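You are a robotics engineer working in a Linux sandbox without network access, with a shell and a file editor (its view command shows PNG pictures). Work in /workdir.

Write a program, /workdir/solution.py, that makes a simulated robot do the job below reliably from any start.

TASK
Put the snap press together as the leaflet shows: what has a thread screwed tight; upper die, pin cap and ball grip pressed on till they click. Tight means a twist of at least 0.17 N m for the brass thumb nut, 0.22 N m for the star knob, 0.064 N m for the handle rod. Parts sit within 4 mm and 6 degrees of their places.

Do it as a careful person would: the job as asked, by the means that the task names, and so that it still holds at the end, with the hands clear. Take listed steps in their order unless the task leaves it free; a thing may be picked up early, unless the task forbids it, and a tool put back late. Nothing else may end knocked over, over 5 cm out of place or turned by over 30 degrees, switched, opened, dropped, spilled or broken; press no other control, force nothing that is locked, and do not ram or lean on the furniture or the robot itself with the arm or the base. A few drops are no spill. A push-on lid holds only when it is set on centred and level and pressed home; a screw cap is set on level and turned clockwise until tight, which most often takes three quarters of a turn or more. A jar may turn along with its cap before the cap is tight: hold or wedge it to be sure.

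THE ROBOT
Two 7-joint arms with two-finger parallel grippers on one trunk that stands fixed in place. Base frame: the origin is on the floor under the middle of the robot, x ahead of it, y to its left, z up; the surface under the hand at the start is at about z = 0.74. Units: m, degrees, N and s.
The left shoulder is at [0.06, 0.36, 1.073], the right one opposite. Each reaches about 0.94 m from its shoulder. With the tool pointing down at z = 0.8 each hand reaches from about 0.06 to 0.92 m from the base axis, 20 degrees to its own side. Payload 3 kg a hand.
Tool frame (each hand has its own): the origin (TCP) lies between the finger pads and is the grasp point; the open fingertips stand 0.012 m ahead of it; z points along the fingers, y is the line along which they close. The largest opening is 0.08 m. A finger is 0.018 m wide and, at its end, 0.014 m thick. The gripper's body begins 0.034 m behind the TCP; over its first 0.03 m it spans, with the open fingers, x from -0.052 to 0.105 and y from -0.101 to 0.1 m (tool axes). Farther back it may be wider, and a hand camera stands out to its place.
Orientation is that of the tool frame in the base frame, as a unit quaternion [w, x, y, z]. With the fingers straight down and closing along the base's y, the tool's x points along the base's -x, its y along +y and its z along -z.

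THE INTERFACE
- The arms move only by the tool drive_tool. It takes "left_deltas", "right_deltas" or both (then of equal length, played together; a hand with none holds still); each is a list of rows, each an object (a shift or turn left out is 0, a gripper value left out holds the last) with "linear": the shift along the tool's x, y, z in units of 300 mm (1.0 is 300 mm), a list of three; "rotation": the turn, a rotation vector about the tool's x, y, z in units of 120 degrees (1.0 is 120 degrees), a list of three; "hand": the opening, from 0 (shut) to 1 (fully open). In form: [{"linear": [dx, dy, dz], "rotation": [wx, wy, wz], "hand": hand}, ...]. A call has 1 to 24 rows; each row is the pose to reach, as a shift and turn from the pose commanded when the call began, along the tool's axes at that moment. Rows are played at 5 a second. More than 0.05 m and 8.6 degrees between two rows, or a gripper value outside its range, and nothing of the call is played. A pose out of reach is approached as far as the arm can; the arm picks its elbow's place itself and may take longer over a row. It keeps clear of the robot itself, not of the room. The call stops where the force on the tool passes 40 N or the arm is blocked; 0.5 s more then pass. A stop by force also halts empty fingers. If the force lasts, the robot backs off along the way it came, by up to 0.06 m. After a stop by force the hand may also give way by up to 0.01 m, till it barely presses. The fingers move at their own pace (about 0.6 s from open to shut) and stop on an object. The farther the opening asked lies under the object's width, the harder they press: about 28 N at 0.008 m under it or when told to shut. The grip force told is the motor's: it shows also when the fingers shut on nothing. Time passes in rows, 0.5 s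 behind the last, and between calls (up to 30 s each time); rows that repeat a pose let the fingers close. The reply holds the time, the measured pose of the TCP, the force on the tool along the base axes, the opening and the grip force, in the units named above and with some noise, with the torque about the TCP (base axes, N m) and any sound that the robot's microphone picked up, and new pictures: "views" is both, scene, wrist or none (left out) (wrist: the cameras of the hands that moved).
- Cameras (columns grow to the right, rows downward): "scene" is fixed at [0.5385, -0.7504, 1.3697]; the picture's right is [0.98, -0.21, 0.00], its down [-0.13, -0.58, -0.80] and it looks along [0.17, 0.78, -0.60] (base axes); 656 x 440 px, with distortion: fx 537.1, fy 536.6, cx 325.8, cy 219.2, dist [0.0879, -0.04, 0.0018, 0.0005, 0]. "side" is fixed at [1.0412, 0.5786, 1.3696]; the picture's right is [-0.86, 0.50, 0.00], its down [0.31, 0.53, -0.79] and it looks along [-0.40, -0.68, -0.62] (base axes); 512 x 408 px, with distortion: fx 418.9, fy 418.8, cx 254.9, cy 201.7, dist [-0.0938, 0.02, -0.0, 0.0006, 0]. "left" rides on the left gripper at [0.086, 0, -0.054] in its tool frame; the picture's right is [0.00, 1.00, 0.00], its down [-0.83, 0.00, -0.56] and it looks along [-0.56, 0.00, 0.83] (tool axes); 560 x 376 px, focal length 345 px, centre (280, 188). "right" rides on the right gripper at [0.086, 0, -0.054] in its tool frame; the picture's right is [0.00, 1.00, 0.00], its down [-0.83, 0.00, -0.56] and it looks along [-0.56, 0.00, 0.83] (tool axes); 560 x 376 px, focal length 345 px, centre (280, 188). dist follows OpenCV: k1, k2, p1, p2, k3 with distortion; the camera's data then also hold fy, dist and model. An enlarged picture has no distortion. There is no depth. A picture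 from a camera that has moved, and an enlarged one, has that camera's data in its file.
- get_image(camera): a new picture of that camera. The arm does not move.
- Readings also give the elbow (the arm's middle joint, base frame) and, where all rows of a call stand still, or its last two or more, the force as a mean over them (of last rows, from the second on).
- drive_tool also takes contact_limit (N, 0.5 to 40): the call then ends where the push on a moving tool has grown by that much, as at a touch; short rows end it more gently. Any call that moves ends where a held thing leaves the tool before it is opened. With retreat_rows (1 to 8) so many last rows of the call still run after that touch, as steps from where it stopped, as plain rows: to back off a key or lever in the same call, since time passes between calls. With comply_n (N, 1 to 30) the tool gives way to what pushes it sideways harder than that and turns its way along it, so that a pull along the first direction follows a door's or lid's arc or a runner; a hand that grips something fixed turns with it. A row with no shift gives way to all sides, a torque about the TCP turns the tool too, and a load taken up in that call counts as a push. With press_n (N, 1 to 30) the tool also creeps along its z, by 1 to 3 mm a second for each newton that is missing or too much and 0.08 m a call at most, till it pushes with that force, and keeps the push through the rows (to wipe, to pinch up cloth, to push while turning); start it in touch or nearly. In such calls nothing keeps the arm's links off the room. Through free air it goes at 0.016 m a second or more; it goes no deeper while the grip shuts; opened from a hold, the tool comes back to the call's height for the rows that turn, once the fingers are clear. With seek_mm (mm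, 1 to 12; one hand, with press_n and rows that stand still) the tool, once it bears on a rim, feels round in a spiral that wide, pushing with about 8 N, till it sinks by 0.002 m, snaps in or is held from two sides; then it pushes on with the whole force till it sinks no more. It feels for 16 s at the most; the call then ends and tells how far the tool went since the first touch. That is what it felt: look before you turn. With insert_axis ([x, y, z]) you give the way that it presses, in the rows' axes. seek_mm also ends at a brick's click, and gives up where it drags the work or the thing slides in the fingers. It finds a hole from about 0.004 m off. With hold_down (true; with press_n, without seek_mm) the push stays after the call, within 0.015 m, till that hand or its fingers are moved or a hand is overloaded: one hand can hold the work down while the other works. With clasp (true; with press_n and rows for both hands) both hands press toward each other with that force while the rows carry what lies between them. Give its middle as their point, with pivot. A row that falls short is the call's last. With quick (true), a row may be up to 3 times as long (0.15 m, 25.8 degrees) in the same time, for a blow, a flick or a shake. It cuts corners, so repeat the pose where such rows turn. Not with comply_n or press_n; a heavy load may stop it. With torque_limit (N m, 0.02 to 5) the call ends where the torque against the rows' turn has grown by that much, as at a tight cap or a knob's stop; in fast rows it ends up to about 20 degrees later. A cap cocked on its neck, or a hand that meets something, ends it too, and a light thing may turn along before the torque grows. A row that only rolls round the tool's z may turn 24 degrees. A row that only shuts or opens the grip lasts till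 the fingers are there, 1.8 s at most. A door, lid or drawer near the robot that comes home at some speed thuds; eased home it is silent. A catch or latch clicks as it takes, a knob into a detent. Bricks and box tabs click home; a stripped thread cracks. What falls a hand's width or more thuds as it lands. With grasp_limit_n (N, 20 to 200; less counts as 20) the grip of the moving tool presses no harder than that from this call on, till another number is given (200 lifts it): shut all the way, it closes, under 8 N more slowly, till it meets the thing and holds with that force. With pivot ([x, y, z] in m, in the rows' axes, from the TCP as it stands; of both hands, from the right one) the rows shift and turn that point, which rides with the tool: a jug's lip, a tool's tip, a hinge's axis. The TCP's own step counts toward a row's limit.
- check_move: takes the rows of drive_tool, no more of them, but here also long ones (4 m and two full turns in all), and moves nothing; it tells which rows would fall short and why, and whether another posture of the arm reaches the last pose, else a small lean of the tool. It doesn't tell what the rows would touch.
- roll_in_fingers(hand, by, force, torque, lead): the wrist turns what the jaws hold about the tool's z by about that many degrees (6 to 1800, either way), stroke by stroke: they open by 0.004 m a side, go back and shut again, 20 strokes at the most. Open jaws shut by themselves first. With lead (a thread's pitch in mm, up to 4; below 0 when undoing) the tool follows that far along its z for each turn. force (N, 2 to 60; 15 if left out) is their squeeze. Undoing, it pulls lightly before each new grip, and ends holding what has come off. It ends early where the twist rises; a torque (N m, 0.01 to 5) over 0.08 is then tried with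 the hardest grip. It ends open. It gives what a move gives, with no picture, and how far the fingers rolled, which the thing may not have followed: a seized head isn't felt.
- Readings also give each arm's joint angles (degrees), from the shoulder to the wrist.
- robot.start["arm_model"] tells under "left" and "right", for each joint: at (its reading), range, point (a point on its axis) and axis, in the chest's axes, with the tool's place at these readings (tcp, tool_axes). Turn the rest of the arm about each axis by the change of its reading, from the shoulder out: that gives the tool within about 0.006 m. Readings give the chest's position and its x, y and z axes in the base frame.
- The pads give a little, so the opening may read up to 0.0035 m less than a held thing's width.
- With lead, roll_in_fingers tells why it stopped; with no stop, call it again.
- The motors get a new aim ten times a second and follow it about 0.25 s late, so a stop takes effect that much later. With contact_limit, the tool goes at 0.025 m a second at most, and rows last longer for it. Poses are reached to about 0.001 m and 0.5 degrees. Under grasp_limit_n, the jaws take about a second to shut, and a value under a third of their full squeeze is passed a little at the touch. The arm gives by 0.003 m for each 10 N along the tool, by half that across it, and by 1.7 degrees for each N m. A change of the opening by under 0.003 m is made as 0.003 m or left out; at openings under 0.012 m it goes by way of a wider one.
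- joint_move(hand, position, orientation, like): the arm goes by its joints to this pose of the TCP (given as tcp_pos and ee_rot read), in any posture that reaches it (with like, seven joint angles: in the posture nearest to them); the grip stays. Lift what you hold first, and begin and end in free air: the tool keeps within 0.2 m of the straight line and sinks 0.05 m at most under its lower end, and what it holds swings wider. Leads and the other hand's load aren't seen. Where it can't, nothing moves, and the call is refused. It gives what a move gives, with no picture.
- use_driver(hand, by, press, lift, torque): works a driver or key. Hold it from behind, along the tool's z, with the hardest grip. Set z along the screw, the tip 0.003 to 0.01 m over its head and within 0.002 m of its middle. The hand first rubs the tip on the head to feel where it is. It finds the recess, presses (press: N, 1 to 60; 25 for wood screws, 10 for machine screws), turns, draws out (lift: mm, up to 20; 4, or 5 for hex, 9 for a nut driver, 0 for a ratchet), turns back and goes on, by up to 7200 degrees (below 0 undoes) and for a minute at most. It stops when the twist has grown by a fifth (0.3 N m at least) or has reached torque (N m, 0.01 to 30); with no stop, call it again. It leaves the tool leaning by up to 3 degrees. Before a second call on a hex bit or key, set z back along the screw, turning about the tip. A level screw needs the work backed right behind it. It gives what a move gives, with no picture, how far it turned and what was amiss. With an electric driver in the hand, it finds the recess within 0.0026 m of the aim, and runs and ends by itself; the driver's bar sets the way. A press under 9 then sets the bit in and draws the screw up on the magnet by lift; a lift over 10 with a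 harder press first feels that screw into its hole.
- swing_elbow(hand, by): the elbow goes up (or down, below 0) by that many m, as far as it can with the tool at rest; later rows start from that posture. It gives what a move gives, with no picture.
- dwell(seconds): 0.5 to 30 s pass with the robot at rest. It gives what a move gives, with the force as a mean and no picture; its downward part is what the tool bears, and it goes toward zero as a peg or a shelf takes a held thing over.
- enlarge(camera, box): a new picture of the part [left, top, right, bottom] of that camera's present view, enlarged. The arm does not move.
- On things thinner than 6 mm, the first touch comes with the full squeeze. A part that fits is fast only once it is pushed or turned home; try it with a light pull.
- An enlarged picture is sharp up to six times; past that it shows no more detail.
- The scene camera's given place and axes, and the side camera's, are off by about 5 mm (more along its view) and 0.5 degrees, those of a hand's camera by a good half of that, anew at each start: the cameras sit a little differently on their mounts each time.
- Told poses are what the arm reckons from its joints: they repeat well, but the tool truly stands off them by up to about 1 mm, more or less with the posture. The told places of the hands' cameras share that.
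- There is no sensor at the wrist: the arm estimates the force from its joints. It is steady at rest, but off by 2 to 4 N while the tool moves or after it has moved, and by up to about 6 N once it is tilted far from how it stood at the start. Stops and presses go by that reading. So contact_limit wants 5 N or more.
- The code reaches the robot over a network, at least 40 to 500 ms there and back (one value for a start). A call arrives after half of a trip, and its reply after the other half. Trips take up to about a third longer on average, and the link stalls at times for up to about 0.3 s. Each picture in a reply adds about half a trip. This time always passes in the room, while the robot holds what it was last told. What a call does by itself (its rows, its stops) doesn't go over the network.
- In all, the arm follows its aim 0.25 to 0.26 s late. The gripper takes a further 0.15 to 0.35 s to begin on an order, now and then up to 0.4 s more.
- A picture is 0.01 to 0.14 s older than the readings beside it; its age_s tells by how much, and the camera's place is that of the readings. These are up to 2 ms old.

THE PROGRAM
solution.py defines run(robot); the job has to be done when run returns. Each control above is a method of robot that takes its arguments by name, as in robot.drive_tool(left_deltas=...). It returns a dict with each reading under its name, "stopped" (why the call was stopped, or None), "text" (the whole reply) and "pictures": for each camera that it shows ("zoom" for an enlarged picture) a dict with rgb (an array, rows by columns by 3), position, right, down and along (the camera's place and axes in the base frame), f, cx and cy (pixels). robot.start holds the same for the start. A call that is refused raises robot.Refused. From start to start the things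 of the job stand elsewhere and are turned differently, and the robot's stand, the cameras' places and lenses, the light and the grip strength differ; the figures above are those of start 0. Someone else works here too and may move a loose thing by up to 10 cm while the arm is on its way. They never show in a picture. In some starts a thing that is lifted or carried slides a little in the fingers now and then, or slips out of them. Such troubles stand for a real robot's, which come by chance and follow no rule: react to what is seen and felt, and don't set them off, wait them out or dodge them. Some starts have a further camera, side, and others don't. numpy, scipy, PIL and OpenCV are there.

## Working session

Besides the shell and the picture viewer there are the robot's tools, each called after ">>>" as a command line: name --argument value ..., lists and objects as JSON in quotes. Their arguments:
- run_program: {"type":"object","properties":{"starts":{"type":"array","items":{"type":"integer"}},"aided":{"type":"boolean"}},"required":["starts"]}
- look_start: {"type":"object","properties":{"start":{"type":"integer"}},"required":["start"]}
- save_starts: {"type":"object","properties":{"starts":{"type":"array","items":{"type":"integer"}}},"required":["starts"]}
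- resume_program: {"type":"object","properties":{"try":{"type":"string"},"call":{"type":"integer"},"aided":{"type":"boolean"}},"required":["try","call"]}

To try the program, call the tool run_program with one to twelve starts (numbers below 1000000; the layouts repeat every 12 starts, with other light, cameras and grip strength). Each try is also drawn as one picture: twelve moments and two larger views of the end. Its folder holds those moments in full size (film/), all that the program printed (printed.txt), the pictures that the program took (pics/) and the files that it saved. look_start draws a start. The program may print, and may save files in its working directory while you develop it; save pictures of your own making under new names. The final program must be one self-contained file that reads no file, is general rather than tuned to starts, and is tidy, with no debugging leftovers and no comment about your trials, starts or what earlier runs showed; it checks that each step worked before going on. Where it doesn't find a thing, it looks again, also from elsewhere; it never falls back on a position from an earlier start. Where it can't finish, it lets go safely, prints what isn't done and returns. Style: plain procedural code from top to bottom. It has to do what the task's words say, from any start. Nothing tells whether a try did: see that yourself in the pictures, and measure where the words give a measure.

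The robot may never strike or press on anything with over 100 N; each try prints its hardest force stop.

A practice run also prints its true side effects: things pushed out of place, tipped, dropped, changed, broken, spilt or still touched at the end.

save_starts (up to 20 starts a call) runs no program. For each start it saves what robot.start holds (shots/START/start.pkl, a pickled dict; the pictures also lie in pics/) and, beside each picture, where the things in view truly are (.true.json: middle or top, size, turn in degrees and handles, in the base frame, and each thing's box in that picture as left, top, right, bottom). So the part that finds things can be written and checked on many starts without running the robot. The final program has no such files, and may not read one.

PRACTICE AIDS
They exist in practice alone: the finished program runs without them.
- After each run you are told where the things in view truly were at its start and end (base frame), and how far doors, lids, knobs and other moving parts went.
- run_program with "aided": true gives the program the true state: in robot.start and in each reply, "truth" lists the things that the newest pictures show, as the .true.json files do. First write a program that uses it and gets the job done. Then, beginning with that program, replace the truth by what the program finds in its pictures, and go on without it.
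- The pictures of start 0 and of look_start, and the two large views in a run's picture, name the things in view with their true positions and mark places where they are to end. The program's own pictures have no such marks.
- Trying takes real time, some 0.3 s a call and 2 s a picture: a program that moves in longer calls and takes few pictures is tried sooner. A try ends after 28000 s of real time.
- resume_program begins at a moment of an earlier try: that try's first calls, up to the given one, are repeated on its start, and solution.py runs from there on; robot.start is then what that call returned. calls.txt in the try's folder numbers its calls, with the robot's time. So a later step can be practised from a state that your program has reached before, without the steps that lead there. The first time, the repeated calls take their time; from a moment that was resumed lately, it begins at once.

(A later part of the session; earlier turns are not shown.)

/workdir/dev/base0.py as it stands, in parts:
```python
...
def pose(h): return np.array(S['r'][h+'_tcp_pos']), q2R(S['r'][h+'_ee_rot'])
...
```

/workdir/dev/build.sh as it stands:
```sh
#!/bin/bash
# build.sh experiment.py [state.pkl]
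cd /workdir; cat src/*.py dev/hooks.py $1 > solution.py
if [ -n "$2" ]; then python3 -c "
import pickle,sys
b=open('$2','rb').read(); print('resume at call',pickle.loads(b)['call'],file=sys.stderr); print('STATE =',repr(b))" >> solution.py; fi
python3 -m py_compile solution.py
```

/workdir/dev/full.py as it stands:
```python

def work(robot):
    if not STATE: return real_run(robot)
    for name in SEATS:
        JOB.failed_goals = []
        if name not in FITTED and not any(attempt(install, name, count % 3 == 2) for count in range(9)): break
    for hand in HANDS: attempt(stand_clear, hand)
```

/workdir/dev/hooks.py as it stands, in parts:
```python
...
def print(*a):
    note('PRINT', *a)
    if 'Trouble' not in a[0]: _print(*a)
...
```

```bash
cd /workdir; cat src/h_work.py src/i_run.py; python3 -c "import numpy; print(numpy.__version__)"
```

```text
# ---------------------------------------------------------------- handling parts

def close_in(hand, goal, way, distances):
    """Nears a pose against the way in steps."""
    for distance in distances:
        reply = move(hand, shift(*(unit(way) * distance)) @ goal, pace=5, contact_limit=15)
        note("close_in", distance, ARMS[hand].pose[:3, 3] - ARMS[hand].aim[:3, 3], rotvec(ARMS[hand].pose @ inv(goal)), ARMS[hand].force)
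        if reply["stopped"]:
            raise Trouble(f"the {hand} hand was stopped on its way in")
        settle(hand)


def advance(hand, way, distance, pace, limit):
    return move(hand, shift(*(-unit(way) * distance)) @ ARMS[hand].aim, pace=pace, contact_limit=limit)


def set_opening(hand, opening):
    move(hand, ARMS[hand].aim, opening=opening)


def withdraw(hand, way, pace=15):
    ARMS[hand].refuge = shift(*way) @ ARMS[hand].aim
    if move(hand, ARMS[hand].refuge, pace=pace, rest=1)["stopped"]:
        raise Trouble(f"the {hand} hand was stopped on its way out")
    settle(hand)


def grasp(hand, name, grip, tool, way):
    """Goes in to the tool's pose and shuts the hand on the part, which the pads centre and square."""
    arm = ARMS[hand]
    close_in(hand, tool, way, (30, 0))
    set_opening(hand, 0)
    note("gripped", arm.width, grip.width, arm.force)
    if not -4.5 < arm.width - grip.width < 2:
        raise Trouble(f"the grip on the {name} failed")
    arm.holds, arm.planned, arm.downs = name, grip, [-arm.pose[2, :3]]
    arm.grip = shift(*((inv(arm.pose) @ tool)[:3, 3] * (1, 0, 1))) @ grip.pose


def let_go(hand, way):
    forget_load(hand)
    set_opening(hand, ARMS[hand].width + 6.4)
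    withdraw(hand, way)


def take(hand, name, grip):
    """Looks closely at a loose part, grips it and lifts it clear of what it rests on or in."""
    tool = best_pose(hand, name, grip, POSES[name])[1]
    if tool is None:
        raise Trouble(f"the {name} cannot be gripped as planned")
    park(OTHER[hand])
    travel(hand, tool, way_up(tool), opening=grip.width + 9)
    sights = sights_of(name, [photograph(hand, bounds(name, POSES[name], 7))])
    pose, seen = fit(sights, POSES[name], [3, 3, 0.3, 0, 0, 4 * (period_of(name, POSES[name]) > 1)])
    note("take", name, seen, six(pose), six(pose) - six(POSES[name]))
    if seen < 0.35:
        raise lost(name, "is not where it was")
    tool, POSES[name] = pose @ inv(POSES[name]) @ tool, pose
    lift = (ground(name, pose[:3, 3]) + 15 - lowest(SHAPES[name], pose)) * Z
    if short_of_seat(name) < SEATS[name][2] + 3:
        lift = pose[:3, 2] * (SEATS[name][2] + 7 - short_of_seat(name))
    LOST.add(name)      # a grip that fails may move it
    grasp(hand, name, grip, tool, way_up(tool))
    LOST.remove(name)
    if name in JOB.in_rack:
        JOB.in_rack.remove(name)
    withdraw(hand, lift if lift[2] > -1 and norm(lift) > 4 else 15 * Z, pace=6)


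def set_down(hand, pose):
    name = ARMS[hand].holds
    tool = best_pose(hand, name, present_grip(hand), pose, step=5)[1]
    if tool is None:
        raise Trouble(f"the {name} cannot be set down as it is held")
    travel(hand, tool, 15 * Z)
    advance(hand, Z, 18, 1.5, 6)
    let_go(hand, way_up(tool))
    POSES[name] = grounded(name, POSES[name])


def hand_over(giver, grip):
    """Passes the held part, low over the table, to the other hand, which takes it in that grip."""
    arm, taker = ARMS[giver], OTHER[giver]
    name = arm.holds
    spots = list(itertools.product((560, 600, 640), (-200, -100, 0, 100, 200), (80, 120, 170, 240)))
    tools = best_meeting(giver, present_grip(giver), grip, spots, bodies(name))[1]
    if tools is None:
        raise Trouble(f"the {name} cannot be passed on as it is held")
    note("meet at", tools[0][:3, 3], tools[0][:3, 2], tools[1][:3, 2])
    on_part = inv(tools[0] @ arm.grip) @ tools[1]
    way = -45 * tools[1][:3, 2]
    park(taker)
    travel(giver, tools[0])
    travel(taker, tools[1], way, opening=grip.width + 9)
    own = look_at_grip(giver)[0]
    part = bounds(name, arm.pose @ arm.grip, 4)
    view = photograph(taker, np.vstack([part, apply(arm.pose, box((-12, 12), (-32, 32), (-20, 14)))]))
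    view.blockers = view.blockers[:2]
    members = [(SHAPES[name], arm.grip), *fingers(np.eye(4), arm.width)]
    there, seen = fit([(view, np.eye(4), members, [])], arm.pose, [1.5, 1.5, 1.5, 0.3, 0.3, 0.3])
    note("meeting", seen, six(inv(arm.pose) @ there))
    view.blockers += fingers(there, arm.width)
    sights = [(own, arm.pose, members_of(name), []), (view, there, members_of(name), [])]
    held, seen = fit(sights, arm.grip, [1, 0.2, 1, 0.2, 1, 0.2], pivot=PAD_MIDDLE * Z)
    note("both", seen, six(held @ inv(arm.grip)))
    grasp(taker, name, grip, there @ held @ on_part, way)
    let_go(giver, -45 * arm.aim[:3, 2])


def holder_of(name):
    return next((hand for hand in HANDS if ARMS[hand].holds == name), None)


def fetch(name, regrip):
    """Gets the part into a hand in a grip that suits its seat; gives that hand."""
    for hand, target in plan_fetch(name, regrip):
        if not hand:
            set_down(holder_of(name), target)
        elif holder_of(name):
            hand_over(holder_of(name), target)
        else:
            take(hand, name, target)
    return holder_of(name)


def take_hold(hand, name):
    """Grips a part that sits in the press by its head."""
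    pose, (grip, tool, way) = POSES[name], best_hold(hand, name)
    if grip is None:
        raise Trouble(f"the {name} cannot be held in its place")
    note("hold", name, grip.lean, tool[:3, 2], tool[:3, 0])
    travel(hand, tool, way, opening=grip.width + 9)
    carrier = POSES[SEATS[name][0]]
    look_at_press(hand, apply(pose, grip.spot), name)
    grasp(hand, name, grip, POSES[SEATS[name][0]] @ inv(carrier) @ tool, way)


# ---------------------------------------------------------------- fitting parts

def line_up(hand):
    """Brings the held part before its seat; gives the tool's pose for when it is home, and the way out."""
    arm = ARMS[hand]
    name = arm.holds
    seat, way = seat_of(name)
    depth = SEATS[name][2] - PROUD.get(name, 0)
    mouth = apply(seat, (COLUMN_X - HEAD_X) * X * (name == "head") + depth * Z)
    cost, tool = best_seating(hand, name, present_grip(hand), helpers(name), 5)
    if cost == np.inf:
        raise Trouble(f"the {name} cannot be put in place as it is held")
    note("seating", name, tool[:3, 2], tool[:3, 0])
    park(OTHER[hand])
    if name == "upper die":     # under the ram it is out of the camera's sight
        travel(hand, tool, way - 30 * unit(tool[:3, 2] * (1, 1, 0)))
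        look_at_grip(hand, look_at_press(hand, mouth, name))
        tool = aligned(name, seat_of(name)[0], arm.pose @ arm.grip) @ inv(arm.grip)
    travel(hand, tool, way)
    if name in STEADIED:
        take_hold(OTHER[hand], SEATS[name][0])
        JOB.last_goal = hand, tool
    views = look_at_press(hand, mouth, name)
    if name != "upper die":
        look_at_grip(hand, views)
    seat, way = seat_of(name)
    home = aligned(name, seat, arm.pose @ arm.grip) @ inv(arm.grip)
    close_in(hand, home, way, (norm(way), depth + 2))
    arm.refuge = shift(*way) @ home
    return home, way


def short_of(hand, home, way):
    return (ARMS[hand].pose[:3, 3] - home[:3, 3]) @ unit(way)


def slide_home(hand, home, way, end=-3.0, slack=2.5):
    """Slides the held part in against the way; where it catches, it is tried a little to each side."""
    arm, start = ARMS[hand], ARMS[hand].aim
    sideways = unit(cross(home[:3, 1], way))
    for a, b in (0, 0), (1, 0), (-1, 0), (0, 1), (0, -1):
        if a or b:
            move(hand, start, shift(*(1.3 * a * sideways + b * home[:3, 1])) @ start, pace=5, rest=1)
        for stop_at, pace in (short_of(hand, home, way) - 5, 1.2), (max(3, end), 3.5), (end, 1.0):
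            if short_of(hand, home, way) > stop_at + 0.5:
                reply = advance(hand, way, short_of(hand, home, way) - stop_at, pace, 7)
                note("slide", arm.pose[:3, 3] - home[:3, 3], arm.force)
                if reply["stopped"]:
                    break
        if short_of(hand, home, way) < slack:
            return
    raise Trouble(f"the {arm.holds} does not go in")


def screw_tight(hand):
    """Screws on the held part stroke by stroke, until the fingers slip on it and its twist is felt."""
    arm = ARMS[hand]
    grip, opening = arm.planned, arm.width + 8
    name = forget_load(hand)
    turns, twist = THREADS[name]
    stroke = best_stroke(hand, name, grip)[2]
    seat = aligned(name, seat_of(name, proud=False)[0], arm.pose @ grip.pose)
    proud = np.clip((inv(seat) @ POSES[name])[2, 3] + 1, 0, PROUD[name])

    def tool(spin, turned):
        height = np.clip(PROUD[name] * (1 - turned / 360 / turns), 0, proud)
        return seat @ shift(z=height) @ turn(z=-spin) @ inv(grip.pose)

    def twist_felt(turned):
        play({hand: [tool(0, turned)] * 2}, [opening] * 2)
        reply = play({hand: [tool(spin, turned) for spin in (0, 4, 8, 12)]}, [0] * 4, torque_limit=1.1 * twist)
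        set_opening(hand, opening)
        return bool(reply["stopped"])

    LOST.add(name)      # until it is known to be tight
    if norm(tool(0, 0)[:3, 3] - arm.pose[:3, 3]) > 2.5:
        set_opening(hand, opening)
        move(hand, tool(0, 0), pace=3)
    arc = np.linspace(0, stroke, 2 + stroke // 21)
    for turned in range(0, int(360 * (turns + 4)), stroke):
        rows = [tool(spin, turned + spin) for spin in arc] + [tool(spin, turned + stroke) for spin in arc[::-1]]
        reply = play({hand: rows}, [0] * len(arc) + [opening] * len(arc), quick=True)
        note("~~stroke", turned, arm.pose[:3, 3] - arm.aim[:3, 3], TRUTH(reply, name))
        arm.refuge = shift(z=35) @ arm.aim
        if reply["stopped"]:
            raise Trouble(f"the hand was stopped while it turned the {name}")
        if turned > 360 * turns and all(twist_felt(turned) for _ in range(3)):
            note("tight", name, stroke, turned)
            POSES[name] = seat
            FAST.add(name)
            LOST.remove(name)
            withdraw(hand, 48 * Z)
            return
    raise Trouble(f"the {name} does not get tight")


def press_home(hand, home, way):
    """Pushes the held part on harder and harder until it clicks; a hand that steadies the carrier pushes back."""
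    arm = ARMS[hand]
    JOB.heard = ""
    slide_home(hand, home, way, end=1, slack=6)
    shares = {hand: -0.5, OTHER[hand]: 0.5} if ARMS[OTHER[hand]].holds else {hand: -0.7}
    starts = {pusher: ARMS[pusher].aim for pusher in shares}
    for depth in np.arange(1.5, 32, 1.5):
        reply = move_both({pusher: [shift(*(unit(way) * depth * shares[pusher])) @ starts[pusher]] for pusher in shares})
        note("PRESS", depth, arm.pose[:3, 3] - home[:3, 3], arm.force, ARMS[OTHER[hand]].force, TRUTH(reply, arm.holds))
        if "snap" in JOB.heard or reply["stopped"] or arm.force @ unit(way) > 30:
            break
    move_both({pusher: [starts[pusher]] for pusher in shares}, pace=3)
    note("eased", arm.pose[:3, 3] - home[:3, 3], arm.force)
    if "snap" not in JOB.heard:
        raise Trouble(f"the {arm.holds} does not click")
    FAST.add(arm.holds)


def put_on(name, regrip):
    """One attempt at fitting a part, from wherever it is."""
    if name in THREADS and not holder_of(name) and short_of_seat(name) < PROUD[name] + 2:
        hand = min(HANDS, key=lambda hand: best_stroke(hand, name, grips_on(name)[0])[0])
        park(OTHER[hand])
        take_hold(hand, name)
    else:
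        hand = fetch(name, regrip)
        home, way = line_up(hand)
        (press_home if name in SNAPS else slide_home)(hand, home, way)
    if name in THREADS:
        screw_tight(hand)
    elif name == "upper die":
        let_go(hand, -45 * unit(home[:3, 2] * (1, 1, 0)) - 5 * Z)
    else:
        let_go(hand, unit(way) * np.clip(norm(way), 35, 70))
    if ARMS[OTHER[hand]].holds:
        let_go(OTHER[hand], -35 * unit(way))
        park(OTHER[hand])
    check_seated(hand, name)


def back_out():
    """After trouble: each hand lets go of all but a loose part and goes back to where it last hovered."""
    for hand in sorted(HANDS, key=lambda hand: ARMS[hand].holds in FITTED):
        arm = ARMS[hand]
        if arm.holds in FITTED:
            forget_load(hand)
        if arm.refuge is not None:
            try:
                if not arm.holds:
                    set_opening(hand, max(arm.opening, arm.width + 4))
                move(hand, arm.refuge, pace=6, rest=1)
                settle(hand)
            except Trouble as trouble:
                print(f"While backing out, {trouble}.")


def install(name, regrip):
    """Sees to it that the part is in its place."""
    find_lost(["base"] + ["rack"] * (name in RACKED) + [name])
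    if holder_of(name) or short_of_seat(name) > 2.5 or name in {*THREADS, *SNAPS} - FAST:
        put_on(name, regrip)
    POSES[name] = along_seat(name)[0]
    FITTED.append(name)


def attempt(step, *arguments):
    """Runs a step and tells if it worked; if not, the hands back out."""
    try:
        step(*arguments)
        return True
    except (Trouble, JOB.robot.Refused) as trouble:
        print(f"Trouble: {trouble}.")
        note("TROUBLE", trouble)
        JOB.failed_goals += [JOB.last_goal] * bool(JOB.last_goal)
        back_out()
        return False


# ---------------------------------------------------------------- the job

def stand_clear(hand):
    """Lays down what the hand still holds, and takes the hand away."""
    name = ARMS[hand].holds
    if name:
        poses = [spot @ turn(z=yaw) @ rest for spot in free_spots(name) for rest in rests(name) for yaw in range(0, 360, 45)]
        set_down(hand, min(poses, key=lambda pose: best_pose(hand, name, present_grip(hand), pose, step=5)[0]))
    park(hand)


def run(robot):
    wake(robot)
    if any(attempt(first_look) for _ in range(3)):
        for name in SHAPES:
            attempt(find_lost, [name])
        for name in SEATS:
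            JOB.failed_goals = []
            if not any(attempt(install, name, count % 3 == 2) for count in range(9)):
                break
    for hand in HANDS * 2:
        attempt(stand_clear, hand)
    undone = [name for name in SEATS if name not in FITTED]
    print("Not fitted: " + ", ".join(undone) + "." if undone else "The snap press is put together.")
2.3.5
```

```bash
cd /workdir; cat dev/plan.py; cat dev/sum.sh; dev/build.sh dev/full.py; (OMP_NUM_THREADS=1 nohup python3 dev/plan.py 0 1 2 3 4 5 6 7 8 9 10 11 > /tmp/plan_all.txt 2>&1 &) ; sleep 20; cat /tmp/plan_all.txt
```

```text
exec(open('/workdir/dev/lib.py').read())
LAST=[0]
def note(*a): LAST[0]=a
def world(s):
    st=pickle.load(open('/workdir/shots/%d/start.pkl'%s,'rb')); wake(SimpleNamespace(start=st)); POSES.clear(); FITTED[:]=['base']
    for n,T in truth(s): n=n if n!='nut' else 'second nut' if 'first nut' in POSES else 'first nut'; POSES[n]=T@LAID_OUT[n]
    POSES['rack']=POSES['upper die']@inv(RACKED['upper die']); POSES['rod']=POSES['rack']@RACKED['rod']
    for h in HANDS: ARMS[h].pose=ARMS[h].aim=shift(480,450*SIDE[h],1050)@DOWN
if __name__=='__main__':
  only=os.environ.get('ONLY')
  for s in map(int,sys.argv[1:]):
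    world(s); out=''
    for n in SEATS:
        if n in POSES and (not only or n in only.split(',')):
            t=time.time()
            try: ch=plan_fetch(n); d='c%.0f '%LAST[0][2]+'>'.join('%s%d%s'%(h[0],g.lean,'' if g.firm else '*') if h else 'T' for h,g in ch)
            except Trouble: d='NONE'
            out+='%s %s%s; '%(n[:6],d,' t%.0f'%(time.time()-t) if time.time()-t>4 else '')
        POSES[n]=seat_of(n,False)[0]
    print(s,out,flush=True)
def upto(s,name):
    world(s)
    for n in SEATS:
        if n==name: return
        POSES[n]=seat_of(n,False)[0]
def why(h,tool,op,name):
    H=hand_at(tool,op)
    return np.round(posture(h,tool)[:3]),'floor %.1f %.1f'%(room(H[:1],[],99),room(H[1:],[],99)),{n+k:round(g,1) for n in POSES if n!=name for k,m in (('/H',H[:1]),('/F',H[1:])) for g in [gap(m,[(SHAPES[n],POSES[n])],9)] if g<9}
#!/bin/bash
# sum.sh runprefix : troubles and timing
for d in /workdir/runs/$1*; do echo "== $(basename $d): $(grep -c STATE $d/log.txt) states, end $(grep STATE $d/log.txt | tail -2 | tr '\n' ' ')"; grep -h -E "TROUBLE|Traceback|Error|crack|thud|While back" $d/log.txt | cut -c1-160 | head -${2:-12}; done
```

>>> run_program --starts '[121,125,126,127]'

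```text
start 121: the program ran to its end; ended at 1845 s after 951 calls; force stops 0; side effects: none; picture: runs/033_start121/film.png
truly, at the start (base frame, m): press base middle [0.726, -0.009, 0.818], turned -75.0 degrees; die holder middle [0.74, -0.143, 0.75], turned -101.0 degrees; cupped lower die middle [0.844, -0.205, 0.767], turned -91.0 degrees; cloth fence middle [0.598, -0.25, 0.745], turned -102.0 degrees; square spacer middle [0.858, 0.087, 0.757], turned -91.0 degrees; press head middle [0.64, 0.134, 0.787], turned -88.0 degrees; clamp collar middle [0.915, 0.252, 0.744], turned -119.0 degrees; return spring middle [0.793, 0.192, 0.752], turned -62.0 degrees; press ram middle [0.743, 0.285, 0.78], turned -94.0 degrees; lever block middle [0.628, 0.216, 0.758], turned -66.0 degrees; pivot pin middle [0.843, -0.295, 0.772], turned -91.0 degrees; brass thumb nut middle [0.591, -0.042, 0.747], turned -54.0 degrees; brass thumb nut middle [0.582, -0.12, 0.747], turned -84.0 degrees; star knob middle [0.82, 0.3, 0.75], turned -63.0 degrees; brass upper die middle [0.844, -0.25, 0.769], turned -91.0 degrees; pin cap middle [0.68, -0.152, 0.747], turned -69.0 degrees
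truly, at the end (base frame, m): press base middle [0.726, -0.008, 0.818], turned -75.0 degrees; die holder middle [0.682, -0.02, 0.771], turned -94.0 degrees; cupped lower die middle [0.683, -0.019, 0.783], turned -66.0 degrees; cloth fence middle [0.714, -0.012, 0.765], turned -75.0 degrees; square spacer middle [0.774, 0.005, 0.822], turned -165.0 degrees; press head middle [0.728, -0.007, 0.887], turned -75.0 degrees; clamp collar middle [0.774, 0.004, 0.879], turned 120.0 degrees; return spring middle [0.683, -0.019, 0.887], turned -33.0 degrees; press ram middle [0.682, -0.019, 0.869], turned 75.0 degrees; lever block middle [0.699, -0.015, 0.928], turned -76.0 degrees; pivot pin middle [0.72, -0.009, 0.921], turned -169.0 degrees; brass thumb nut middle [0.727, -0.062, 0.777], turned -45.0 degrees; brass thumb nut middle [0.699, 0.038, 0.777], turned -7.0 degrees; star knob middle [0.774, 0.005, 0.893], turned -103.0 degrees; brass upper die middle [0.683, -0.019, 0.826], turned -47.0 degrees; pin cap middle [0.726, -0.034, 0.921], turned -165.0 degrees
The snap press is put together.

start 125: the program ran to its end; ended at 1734 s after 857 calls; force stops 0; side effects: none; picture: runs/033_start125/film.png
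truly, at the start (base frame, m): press base middle [0.747, -0.004, 0.818], turned -91.0 degrees; die holder middle [0.718, -0.148, 0.75], turned -92.0 degrees; cupped lower die middle [0.827, -0.133, 0.767], turned -81.0 degrees; cloth fence middle [0.59, -0.116, 0.745], turned -107.0 degrees; square spacer middle [0.889, 0.169, 0.757], turned -108.0 degrees; press head middle [0.726, 0.156, 0.787], turned -105.0 degrees; clamp collar middle [0.861, 0.245, 0.744], turned -93.0 degrees; return spring middle [0.839, 0.184, 0.752], turned -72.0 degrees; press ram middle [0.697, 0.343, 0.78], turned -93.0 degrees; lever block middle [0.678, 0.273, 0.758], turned -106.0 degrees; pivot pin middle [0.841, -0.222, 0.772], turned -81.0 degrees; brass thumb nut middle [0.653, -0.128, 0.747], turned -85.0 degrees; brass thumb nut middle [0.729, -0.283, 0.747], turned -80.0 degrees; star knob middle [0.91, 0.322, 0.75], turned -103.0 degrees; brass upper die middle [0.834, -0.177, 0.769], turned -81.0 degrees; pin cap middle [0.645, -0.246, 0.747], turned -73.0 degrees
truly, at the end (base frame, m): press base middle [0.746, -0.004, 0.818], turned -91.0 degrees; die holder middle [0.701, -0.004, 0.771], turned -97.0 degrees; cupped lower die middle [0.701, -0.003, 0.783], turned -61.0 degrees; cloth fence middle [0.733, -0.005, 0.765], turned -91.0 degrees; square spacer middle [0.796, -0.005, 0.822], turned 179.0 degrees; press head middle [0.749, -0.004, 0.887], turned -92.0 degrees; clamp collar middle [0.797, -0.005, 0.879], turned -65.0 degrees; return spring middle [0.702, -0.002, 0.887], turned -72.0 degrees; press ram middle [0.701, -0.002, 0.869], turned 56.0 degrees; lever block middle [0.719, -0.002, 0.927], turned -92.0 degrees; pivot pin middle [0.741, -0.003, 0.921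], turned -2.0 degrees; brass thumb nut middle [0.732, -0.056, 0.777], turned -75.0 degrees; brass thumb nut middle [0.734, 0.048, 0.777], turned -171.0 degrees; star knob middle [0.796, -0.005, 0.893], turned 43.0 degrees; brass upper die middle [0.702, -0.002, 0.826], turned -57.0 degrees; pin cap middle [0.74, -0.029, 0.921], turned 178.0 degrees
The snap press is put together.

start 126: the program ran to its end; ended at 1748 s after 1012 calls; force stops 0; side effects: none; picture: runs/033_start126/film.png
truly, at the start (base frame, m): press base middle [0.78, 0.093, 0.818], turned -75.0 degrees; die holder middle [0.861, -0.068, 0.75], turned -83.0 degrees; cupped lower die middle [0.792, -0.1, 0.767], turned -88.0 degrees; cloth fence middle [0.581, -0.128, 0.745], turned -109.0 degrees; square spacer middle [0.905, 0.275, 0.757], turned -93.0 degrees; press head middle [0.725, 0.259, 0.787], turned -97.0 degrees; clamp collar middle [0.86, 0.346, 0.744], turned -63.0 degrees; return spring middle [0.749, 0.352, 0.752], turned -69.0 degrees; press ram middle [0.696, 0.382, 0.78], turned -88.0 degrees; lever block middle [0.623, 0.338, 0.758], turned -107.0 degrees; pivot pin middle [0.795, -0.19, 0.772], turned -88.0 degrees; brass thumb nut middle [0.591, -0.008, 0.747], turned -87.0 degrees; brass thumb nut middle [0.735, -0.073, 0.747], turned -106.0 degrees; star knob middle [0.832, 0.288, 0.75], turned -77.0 degrees; brass upper die middle [0.794, -0.145, 0.769], turned -88.0 degrees; pin cap middle [0.653, -0.165, 0.747], turned -67.0 degrees
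truly, at the end (base frame, m): press base middle [0.78, 0.095, 0.818], turned -76.0 degrees; die holder middle [0.737, 0.084, 0.771], turned -53.0 degrees; cupped lower die middle [0.737, 0.084, 0.783], turned -70.0 degrees; cloth fence middle [0.768, 0.092, 0.765], turned -76.0 degrees; square spacer middle [0.829, 0.107, 0.822], turned -165.0 degrees; press head middle [0.783, 0.096, 0.887], turned -76.0 degrees; clamp collar middle [0.829, 0.107, 0.879], turned -3.0 degrees; return spring middle [0.737, 0.084, 0.887], turned -24.0 degrees; press ram middle [0.736, 0.084, 0.869], turned 67.0 degrees; lever block middle [0.754, 0.089, 0.928], turned -76.0 degrees; pivot pin middle [0.774, 0.094, 0.921], turned 14.0 degrees; brass thumb nut middle [0.78, 0.042, 0.777], turned -119.0 degrees; brass thumb nut middle [0.755, 0.142, 0.777], turned -110.0 degrees; star knob middle [0.828, 0.107, 0.893], turned -129.0 degrees; brass upper die middle [0.736, 0.084, 0.826], turned -33.0 degrees; pin cap middle [0.781, 0.069, 0.921], turned -166.0 degrees
The snap press is put together.

start 127: the program ran to its end; ended at 1949 s after 1131 calls; force stops 1, the hardest at 40 N; side effects: none; picture: runs/033_start127/film.png
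truly, at the start (base frame, m): press base middle [0.758, 0.006, 0.818], turned -92.0 degrees; die holder middle [0.732, -0.144, 0.75], turned -97.0 degrees; cupped lower die middle [0.793, -0.179, 0.767], turned -79.0 degrees; cloth fence middle [0.592, -0.175, 0.745], turned -107.0 degrees; square spacer middle [0.895, 0.133, 0.757], turned -107.0 degrees; press head middle [0.685, 0.157, 0.787], turned -103.0 degrees; clamp collar middle [0.844, 0.213, 0.744], turned -98.0 degrees; return spring middle [0.821, 0.153, 0.752], turned -107.0 degrees; press ram middle [0.692, 0.305, 0.78], turned -106.0 degrees; lever block middle [0.606, 0.25, 0.758], turned -112.0 degrees; pivot pin middle [0.81, -0.267, 0.772], turned -79.0 degrees; brass thumb nut middle [0.653, -0.132, 0.747], turned -94.0 degrees; brass thumb nut middle [0.678, -0.218, 0.747], turned -67.0 degrees; star knob middle [0.939, 0.268, 0.75], turned -52.0 degrees; brass upper die middle [0.801, -0.223, 0.769], turned -79.0 degrees; pin cap middle [0.613, -0.276, 0.747], turned -111.0 degrees
truly, at the end (base frame, m): press base middle [0.756, 0.007, 0.818], turned -93.0 degrees; die holder middle [0.711, 0.009, 0.771], turned -75.0 degrees; cupped lower die middle [0.711, 0.009, 0.783], turned -83.0 degrees; cloth fence middle [0.744, 0.008, 0.765], turned -94.0 degrees; square spacer middle [0.806, 0.004, 0.822], turned -94.0 degrees; press head middle [0.759, 0.007, 0.887], turned -95.0 degrees; clamp collar middle [0.807, 0.004, 0.879], turned -58.0 degrees; return spring middle [0.712, 0.011, 0.887], turned -47.0 degrees; press ram middle [0.711, 0.011, 0.869], turned 66.0 degrees; lever block middle [0.729, 0.01, 0.928], turned -96.0 degrees; pivot pin middle [0.75, 0.008, 0.921], turned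 175.0 degrees; brass thumb nut middle [0.74, -0.044, 0.777], turned -102.0 degrees; brass thumb nut middle [0.746, 0.06, 0.777], turned -126.0 degrees; star knob middle [0.806, 0.004, 0.893], turned 24.0 degrees; brass upper die middle [0.711, 0.011, 0.826], turned -56.0 degrees; pin cap middle [0.748, -0.017, 0.922], turned 176.0 degrees
The snap press is put together.
```

```bash
cd /workdir; cp -r src src_v2; dev/sum.sh 033; cat /tmp/plan_all.txt; ls runs/033_start127 | grep -v view | head -40
```

```text
== 033_start121: 18 states, end 947|1835 STATE ball 951|1845 STATE end 
587|1182 TROUBLE the upper die does not click
615|1232 TROUBLE the right arm cannot follow its way
== 033_start125: 18 states, end 853|1724 STATE ball 857|1734 STATE end 
311|688 TROUBLE the collar does not show in its place
== 033_start126: 18 states, end 1007|1737 STATE ball 1012|1748 STATE end 
37|78 TROUBLE the lower die is not where it was
373|699 TROUBLE the collar does not show in its place
709|1266 TROUBLE the pin cannot be passed on as it is held
753|1324 TROUBLE the pin slipped out of the fingers
== 033_start127: 18 states, end 1129|1943 STATE ball 1131|1949 STATE end 
218|461 TROUBLE the hand was stopped while it turned the second nut
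344|642 TROUBLE the second nut cannot be found
500|930 TROUBLE the collar does not show in its place
535|980 TROUBLE the knob is not where it was
0 holder c9 r0; lower  c22 r-7; fence c15 l-14; first  c35 l-7; second c34 r-7; spacer c157 l30*>T>r-14; head c3 r0; collar c107 l30>T>r-7; knob c114 l0>T>r-7; spring c9 l-7; ram c173 l0*>r0 t6; upper  c404 r0*>l-21*>r-7 t7; lever c6 l0; pin c65 r-40; cap c20 r0; rod c25 r0; 
1 holder c8 r0; lower  c22 r-7; fence c15 r14; first  c78 r0; second c34 r-7; spacer c61 l-21; head c4 r0; collar c116 l30; knob c67 l-7; spring c10 l-7; ram c173 l0*>r0 t6; upper  c411 r-7*>l-21*>r-7 t8; lever c7 l0; pin c50 r-30; cap c20 r0; rod c27 r0; 
2 holder c8 r0; lower  c28 r-14; fence c15 l-14; first  c41 l0; second c34 r-7; spacer c40 l-14; head c4 l0; collar c152 l-30; knob c76 l7; spring c11 l7; ram c184 l-14*>r0 t6; upper  c410 r-7*>l-21*>r-7 t8; lever c6 l0; pin c63 r-40; cap c20 r0; rod c25 r0; 
3 holder c66 r-30; lower  c22 r-7; fence c16 l-14; first  c125 l-14 t5; second c34 r-7; spacer c169 l30*>T>l0; head c3 l0; collar c126 l-30>T>l0; knob c44 l0; spring c8 l-7; ram c179 l0*>r-7 t19; upper  c410 r-7*>l-21*>r-7 t26; lever c5 l0; pin c284 r50*>l-40 t25; cap c20 r0 t7; rod c47 r-14; 
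4 holder c8 r0; lower  c22 r-7; fence c15 l-14; first  c36 l0 t6; second c34 r-7 t4; spacer c62 l-30; head c3 r0; collar c81 l-14; knob c98 l-14; spring c9 l-7; ram c173 l0*>r0 t6; upper  c405 r0*>l-21*>r-7 t7; lever c5 l0; pin c57 r-30; cap c20 r0; rod c25 r0; 
5 holder c9 r0; lower  c22 r-7; fence c15 r-14; first  c104 l0; second c34 r-7; spacer c65 l-30; head c5 l0; collar c40 l-14; knob c159 l30>T>r-7; spring c9 l-7; ram c173 l0*>r0 t6; upper  c410 r-7*>l-21*>r-7 t8; lever c5 l0; pin c93 r-50; cap c20 r0; rod c31 r-7; 
6 holder c34 r-30; lower  c27 r-14; fence c44 l7; first  c66 l0; second c59 r-21; spacer c62 l-21; head c3 l0; collar c40 l-14; knob c81 l-7; spring c9 l-7; ram c184 l0*>r-14 t6; upper  c404 r0*>l-21*>r-7 t11; lever c5 l0; pin c289 r50*>l-40 t8; cap c31 r-14; rod c57 r-21; 
7 holder c10 r0; lower  c17 r0; fence c16 r-14; first  c79 l0; second c34 r-7; spacer c79 l-30; head c9 l-7; collar c41 l-14; knob c237 l40*>T>l-14; spring c13 l-14; ram c173 l0*>r0 t6; upper  c404 r0*>l-21*>r-7 t8; lever c5 l0; pin c285 r50*>l-50 t7; cap c20 r0; rod c25 r0; 
8 holder c9 l0; lower  c28 r-14; fence c15 l-14; first  c50 l0; second c34 r-7; spacer c185 l30*>T>r-21 t6; head c14 l-14; collar c139 l-30>T>r-14; knob c189 l0>T>r-14 t5; spring c9 l-7; ram c173 l0*>r0 t8; upper  c410 r-7*>l-21*>r-7 t8; lever c7 r0; pin c286 r50*>l-50 t8; cap c20 r0; rod c25 r0; 
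9 holder c36 r-30; lower  c40 r-30; fence c16 l-14; first  c34 l-7; second c76 l-21; spacer c72 l-14; head c9 l-7; collar NONE; knob c105 l-14; spring c8 l-7; ram c197 l0*>r30 t7; upper  c423 r-21*>l-21*>r-7 t9; lever c6 l0; pin c283 r50*>l-40 t8; cap c28 r-7; rod c77 r-40; 
10 holder c9 r0; lower  c22 r-7; fence c15 l-14; first  c44 l0; second c34 r-7; spacer c170 l-30*>T>r-14; head c10 r-7; collar c98 l-21>T>r-14; knob c154 l-14>T>r-14; spring c9 l-7; ram c173 l0*>r0 t6; upper  c404 r0*>l-21*>r-7 t8; lever c6 l0; pin c80 r-50; cap c20 r0; rod c24 r0; 
11 holder c8 r0; lower  c22 r-7; fence c16 l-7; first  c36 l0; second c34 r-7; spacer c221 l40*>T>l-14; head c4 l0; collar c50 l-14; knob c89 l7; spring c9 l-7; ram c173 l0*>r0 t6; upper  c408 r0*>l-21*>r-7 t8; lever c6 l0; pin c65 r-40; cap c20 r0; rod c25 r0; 
calls.txt
film
film.png
fits.pkl
log.txt
pics
printed.txt
solution.py
state_ball.pkl
state_cap.pkl
state_collar.pkl
state_end.pkl
state_fence.pkl
state_first_nut.pkl
state_head.pkl
state_holder.pkl
state_knob.pkl
state_lever.pkl
state_lower_die.pkl
state_pin.pkl
state_ram.pkl
state_rod.pkl
state_second_nut.pkl
state_spacer.pkl
state_spring.pkl
state_upper_die.pkl
```

View /workdir/runs/033_start127/film.png

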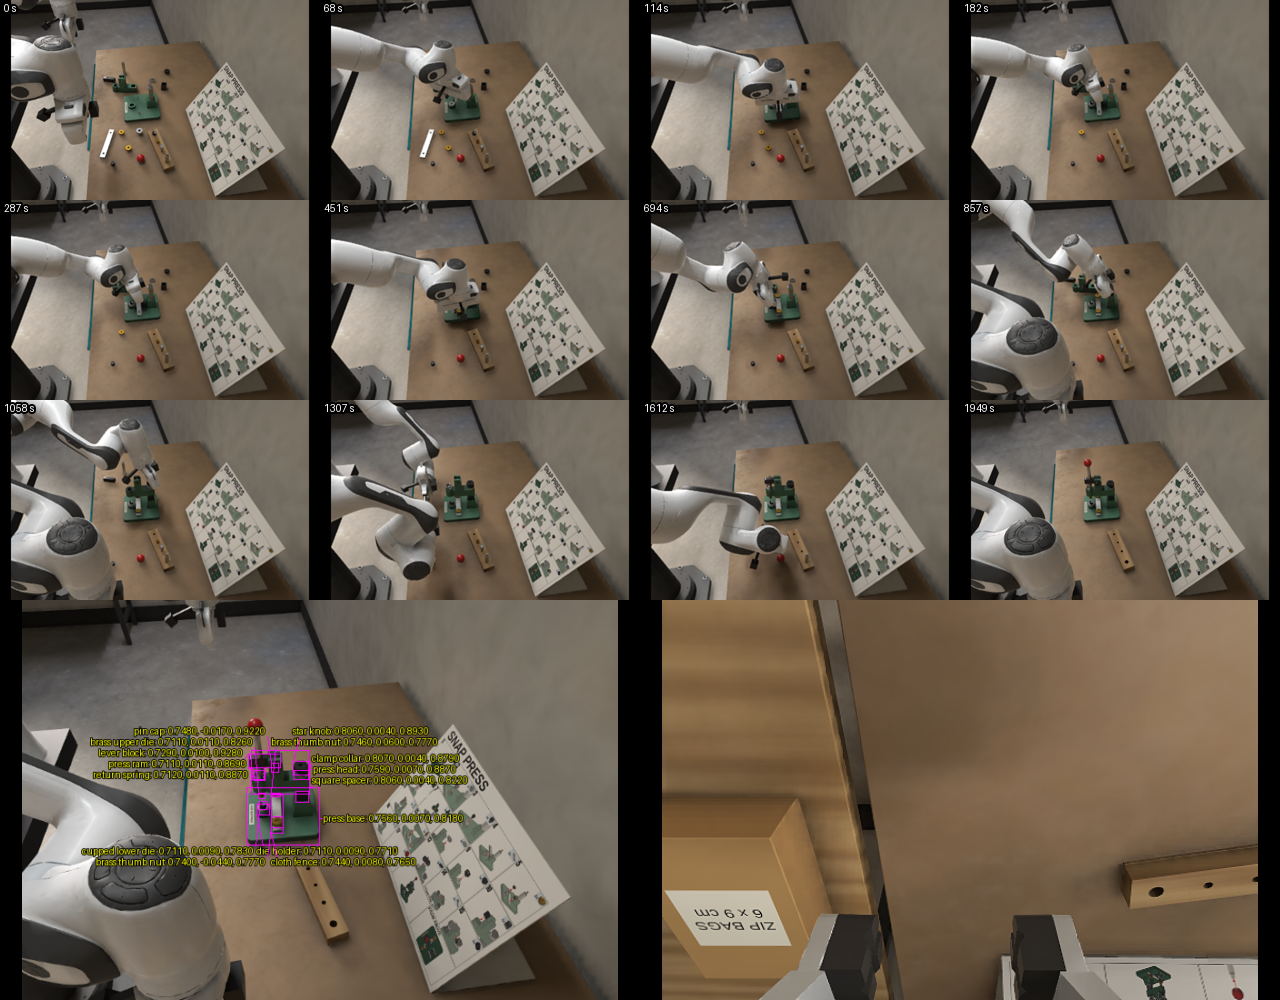

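```bash
cd /workdir; cat dev/log.sh; awk -F'|' '$1>=186 && $1<=400' runs/033_start127/log.txt | grep -v -E "~~route|check |elbow| pic |claim|close_in" | cut -c1-260 | head -70
```

```text
#!/bin/bash
# log.sh run [from call] [extra grep -v pattern]
awk -F'|' -v a=${2:-0} '!($1+0>0) || $1+0>=a' /workdir/runs/$1*/log.txt | grep -v -e claim -e ' pic ' -e 'in reach' -e '~~' -e ' elbow ' -e PRINT -e 'grip slid' -e "${3:-zzzz}" | sed 's/; the commanded pose.*//; s/the force on the tool changed by as much as was asked/touch/' | cut -c1-230
187|371 gripped 24.10 24.70 [0.1 0.  1.1]
188|373 seating second nut [-0.02  0.12 -0.99] [ 0.13 -0.98 -0.12]
194|379 press base 0.63 [0.45 1.13 0.16] [-0.12 -0.07  0.48]
194|379 grip 0.60 [-0.15  0.29 -0.08  0.01  0.54 -0.  ]
194|379 grip slid 0.63 [-0.61  0.25  0.27  0.02  0.37 -0.  ]
194|379 grip slid 0.63 [-0.61  0.25  0.27  0.02  0.37 -0.  ]
197|383 slide [ 0.22 -0.28  5.28] [-1.3 -2.6  5.1]
198|384 slide [ 0.32 -0.28  5.08] [-4.6 -5.   9.1]
199|386   > drive_tool {'contact_limit': 7} stopped in row 8 (right hand): the force on the tool changed by as much as was asked; the commanded pose now lies on the row's line, as far along as the tool got
199|386 slide [-0.78  0.32 -1.32] [-2.2 -1.6  1.9]
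200|389 ~~stroke 0 [0.09 0.1  0.11] ()
201|394 ~~stroke 120 [0.09 0.4  0.54] ()
202|398 ~~stroke 240 [-0.41 -0.1   0.07] ()
203|402 ~~stroke 360 [-0.21 -0.    0.71] ()
204|406 ~~stroke 480 [0.09 0.1  0.54] ()
205|410 ~~stroke 600 [0.29 0.4  0.27] ()
206|414 ~~stroke 720 [-0.21  0.3   0.71] ()
207|418 ~~stroke 840 [0.19 0.8  0.24] ()
208|423 ~~stroke 960 [-0.01 -0.1  -0.13] ()
209|427 ~~stroke 1080 [ 0.09 -0.1   0.41] ()
210|431 ~~stroke 1200 [ 0.19 -0.3   0.04] ()
211|435 ~~stroke 1320 [-0.11  0.2   0.67] ()
212|439 ~~stroke 1440 [-0.81  0.6   0.11] ()
213|443 ~~stroke 1560 [-0.01  0.1   0.44] ()
214|447 ~~stroke 1680 [0.49 0.7  0.97] ()
215|451 ~~stroke 1800 [0.09 0.4  0.91] ()
216|455 ~~stroke 1920 [0.19 0.3  0.74] ()
217|459 ~~stroke 2040 [-0.41  0.2   0.17] ()
218|461   > drive_tool {'quick': True} stops so far: 1, the hardest at 40 N | stopped in row 5 (right hand): the force on the tool passed its limit at 40 N (the readings are from after the stop); the commanded pose is now the measured one
218|461 ~~stroke 2160 [0. 0. 0.] ()
218|461 PRINT Trouble: the hand was stopped while it turned the second nut.
218|461 TROUBLE the hand was stopped while it turned the second nut
219|462   > drive_tool {} stops so far: 1, the hardest at 40 N
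220|463   > drive_tool {} stops so far: 1, the hardest at 40 N
221|464   > drive_tool {} stops so far: 1, the hardest at 40 N
222|466   > drive_tool {} stops so far: 1, the hardest at 40 N
224|468   > drive_tool {} stops so far: 1, the hardest at 40 N
227|472   > drive_tool {} stops so far: 1, the hardest at 40 N
229|474   > drive_tool {} stops so far: 1, the hardest at 40 N
230|474 examine second nut ((0.43 12 [0. 0. 1.]) (0.42 11 [0. 0. 1.]) (0.42 9 [0. 0. 1.]) (0.27 -56 [0. 0. 1.]) (0.45 20 [-0.03  0.    1.  ])) [742.79 -45.19 768.36]
232|479   > drive_tool {} stops so far: 1, the hardest at 40 N
235|484   > drive_tool {} stops so far: 1, the hardest at 40 N
236|485   > joint_move {'hand': 'right', 'position': [0.5969563502854873, 0.04058762256491171, 0.93863045053855], 'like': [52.313901440808614, 28.366896746006535, -14.5, 103.13538256540963, -9.670882925532393, 45.493057494898075, 76.1651196070737], 'orientatio
237|486   > joint_move {'hand': 'right', 'position': [0.5969563502854873, 0.04058762256491171, 0.93863045053855], 'like': [39.32780288161723, 26.73379349201307, 0.0, 102.57076513081927, -19.341765851064785, 46.88611498979615, 82.13023921414742], 'orientation':
240|491   > drive_tool {} stops so far: 1, the hardest at 40 N
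243|495   > drive_tool {} stops so far: 1, the hardest at 40 N
244|496   > joint_move {'hand': 'right', 'position': [0.795637485524786, -0.22665478512791803, 0.9840778793698223], 'like': [11.148575597971403, 44.51062487873154, 0.0, 63.620423676758186, -3.8914394364149336, 75.17963821616684, -47.75754078488734], 'orientati
247|502   > drive_tool {} stops so far: 1, the hardest at 40 N
248|503   > joint_move {'hand': 'right', 'position': [0.6105281524173919, 0.032911199015866414, 0.8462546527936852], 'like': [24.748960391075116, 36.76105891844086, 9.9, 104.21870175768484, 11.923309941519479, 32.67810291400899, -67.22097413285974], 'orientati
249|504   > joint_move {'hand': 'right', 'position': [0.6105281524173919, 0.032911199015866414, 0.8462546527936852], 'like': [33.99792078215023, 35.822117836881716, 0.0, 103.63740351536967, 22.446619883038956, 34.05620582801797, -73.94194826571947], 'orientati
252|507   > drive_tool {} stops so far: 1, the hardest at 40 N
254|509   > drive_tool {} stops so far: 1, the hardest at 40 N
255|510   > joint_move {'hand': 'right', 'position': [0.5861834460138791, 0.08115695775461786, 0.854920310870221], 'like': [46.88431185684691, 35.0287858168203, -6.75, 107.94781969400557, -34.27026974248637, 22.191044063086267, -107.88534009843926], 'orientati
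256|511   > joint_move {'hand': 'right', 'position': [0.5861834460138791, 0.08115695775461786, 0.854920310870221], 'like': [40.668623713693805, 34.657571633640615, 0.0, 107.29563938801114, -41.94053948497274, 24.282088126172535, -102.7706801968785], 'orientati
257|511 examine second nut ((0.13 -121 [1.   0.08 0.  ]) (0.15 -121 [-1.    0.07 -0.  ]) (0.09 -128 [ 0.32 -0.95  0.  ]) (0.09 -128 [0.56 0.47 0.69]) (0.14 -92 [-0.99 -0.    0.17])) [594.58  78.29 753.32]
259|519   > drive_tool {} stops so far: 1, the hardest at 40 N
262|522   > drive_tool {} stops so far: 1, the hardest at 40 N
265|530   > drive_tool {} stops so far: 1, the hardest at 40 N
266|531   > joint_move {'hand': 'right', 'position': [0.6203919062001921, -0.5190110959798316, 0.9702698434453897], 'like': [-5.868133907772042, 12.877849987544117, -10.45, 117.67183171292312, 3.2764979216274406, 49.94650641655306, -18.075882995740606], 'orien
267|532   > joint_move {'hand': 'right', 'position': [0.6203919062001921, -0.5190110959798316, 0.9702698434453897], 'like': [-15.936267815544083, 12.455699975088232, 0.0, 117.44366342584624, 0.05299584325488099, 50.09301283310612, -15.95176599148121], 'orienta
269|536   > drive_tool {} stops so far: 1, the hardest at 40 N
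270|537   > drive_tool {} stops so far: 1, the hardest at 40 N
270|537 travel again [-0.99 -0.06 -1.05]
271|538   > joint_move {'hand': 'left', 'position': [0.8404153895544416, 0.3168553282817161, 0.9383666093196976], 'like': [-0.2789914263211682, 53.39604368576094, 0.0, 56.107960195242676, 15.843235807270968, 71.25545439734917, -95.4928950039571], 'orientation'
274|541   > drive_tool {} stops so far: 1, the hardest at 40 N
277|548   > drive_tool {} stops so far: 1, the hardest at 40 N
280|554   > drive_tool {} stops so far: 1, the hardest at 40 N
281|555   > joint_move {'hand': 'left', 'position': [0.6847015660250025, -0.10703218218610179, 0.846358258555842], 'like': [45.91205704274735, 52.93559510049083, -10.65, 76.19283449517178, -1.5588713294801426, 40.998241856660854, 41.40219709757001], 'orientati
282|556   > joint_move {'hand': 'left', 'position': [0.6847015660250025, -0.10703218218610179, 0.846358258555842], 'like': [38.0241140854947, 51.57119020098167, 0.0, 76.18566899034357, -14.017742658960287, 41.19648371332172, 47.704394195140026], 'orientation':
283|556 examine second nut ((0.12 -117 [ 0.57 -0.45  0.69]) (0.12 -119 [0.71 0.14 0.69]) (0.11 -120 [0.65 0.32 0.69]) (0.12 -121 [-0.71 -0.14  0.69]) (0.16 -101 [ 0.72 -0.03  0.69])) [730.05 -90.92 743.9 ]
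```

```bash
cd /workdir; cat > dev/log.sh <<'E'
#!/bin/bash
# log.sh run [from call] [to call] [extra grep -v pattern]
awk -F'|' -v a=${2:-0} -v b=${3:-99999} '!($1+0>0) || ($1+0>=a && $1+0<=b)' /workdir/runs/$1*/log.txt | sed -E 's/stops so far: [0-9]+, the hardest at [0-9]+ N( \| )?//' | grep -v -E -e claim -e ' pic ' -e 'in reach' -e '~~' -e ' elbow ' -e PRINT -e 'grip slid' -e '> joint_move' -e '\} $' -e "${4:-zzzz}" | sed 's/; the commanded pose.*//; s/the force on the tool changed by as much as was asked/touch/' | cut -c1-230
E
dev/log.sh 033_start127 340 400; cat dev/show.py; python3 dev/show.py 033_start127 examine 229 231
```

```text
344|642 TROUBLE the second nut cannot be found
360|660 examine second nut ((0.42 9 [0. 0. 1.]) (0.42 9 [0. 0. 1.]) (0.42 9 [0. 0. 1.]) (0.28 -52 [0. 0. 1.]) (0.45 21 [-0.01 -0.01  1.  ])) [742.99 -45.19 768.22]
379|689 examine second nut ((0.27 -42 [0. 0. 1.]) (0.21 -46 [-0.03  0.73  0.69]) (0.24 -56 [ 0.72 -0.08  0.69]) (0.23 -62 [-0.63  0.37  0.69]) (0.46 28 [-0.05  0.02  1.  ])) [740.72 -44.7  762.32]
379|689 hold second nut -7 [ 0.05  0.11 -0.99] [-0.38 -0.92 -0.12]
385|700 press base 0.63 [ 0.02 -0.31 -0.09] [-0.14 -0.06 -0.23]
386|702 close_in 30 [-0.4   0.32 -0.38] [0.11 0.03 0.35] [ 0.9 -0.1  1.1]
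387|704 close_in 0 [-0.24  0.26  0.18] [0.11 0.03 0.35] [ 1.6 -0.1  1. ]
388|705 gripped 23.80 24.70 [0.  0.6 0.6]
# show.py run [who-filter] [from call] [to call]: overlays of the fits
exec(open('/workdir/dev/lib.py').read())
ALL={**SHAPES,'FINGER':FINGER,'HAND':HAND}
def fits_of(d): return pickle.load(open(d+'/fits.pkl','rb'))
def sights_of(d,f): return [(load('%s/%s.view'%(d,n)),fr,[(ALL[k],p) for k,p in m],[(ALL[k],p) for k,p in o]) for n,fr,m,o in f['sights']]
def overlay(sight,pose,text=''):
    v,fr,m,o=sight; B=[(s,fr@pose@p) for s,p in m]
    px=np.vstack([outline(v,*b,B[:k]+B[k+1:]+o,most=300)[1] for k,b in enumerate(B)])
    return draw(v,np.vstack([px]*(1+500//max(1,len(px)))),text)
if __name__=='__main__':
    d=glob.glob('/workdir/runs/'+sys.argv[1]+'*')[0]; who=sys.argv[2] if len(sys.argv)>2 else ''; lo,hi=(list(map(int,sys.argv[3:5]))+[0,9999][len(sys.argv[3:5]):])
    ims=[]
    for f in fits_of(d):
        if any(w in f['who'] for w in who.split(',')) and lo<=f['call']<=hi:
            S=sights_of(d,f)
            for s in S[:1] if 'press' in f['who'] else S[-1:]: ims.append(overlay(s,f['result'][0],'%s %d %.2f'%(f['who'],f['call'],f['result'][1])))
    print(len(ims)); ims=ims[-12:]; mont(ims,3 if len(ims)>4 else 2 if len(ims)!=3 else 3,sc=1 if len(ims)<=9 else .9)
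5
```

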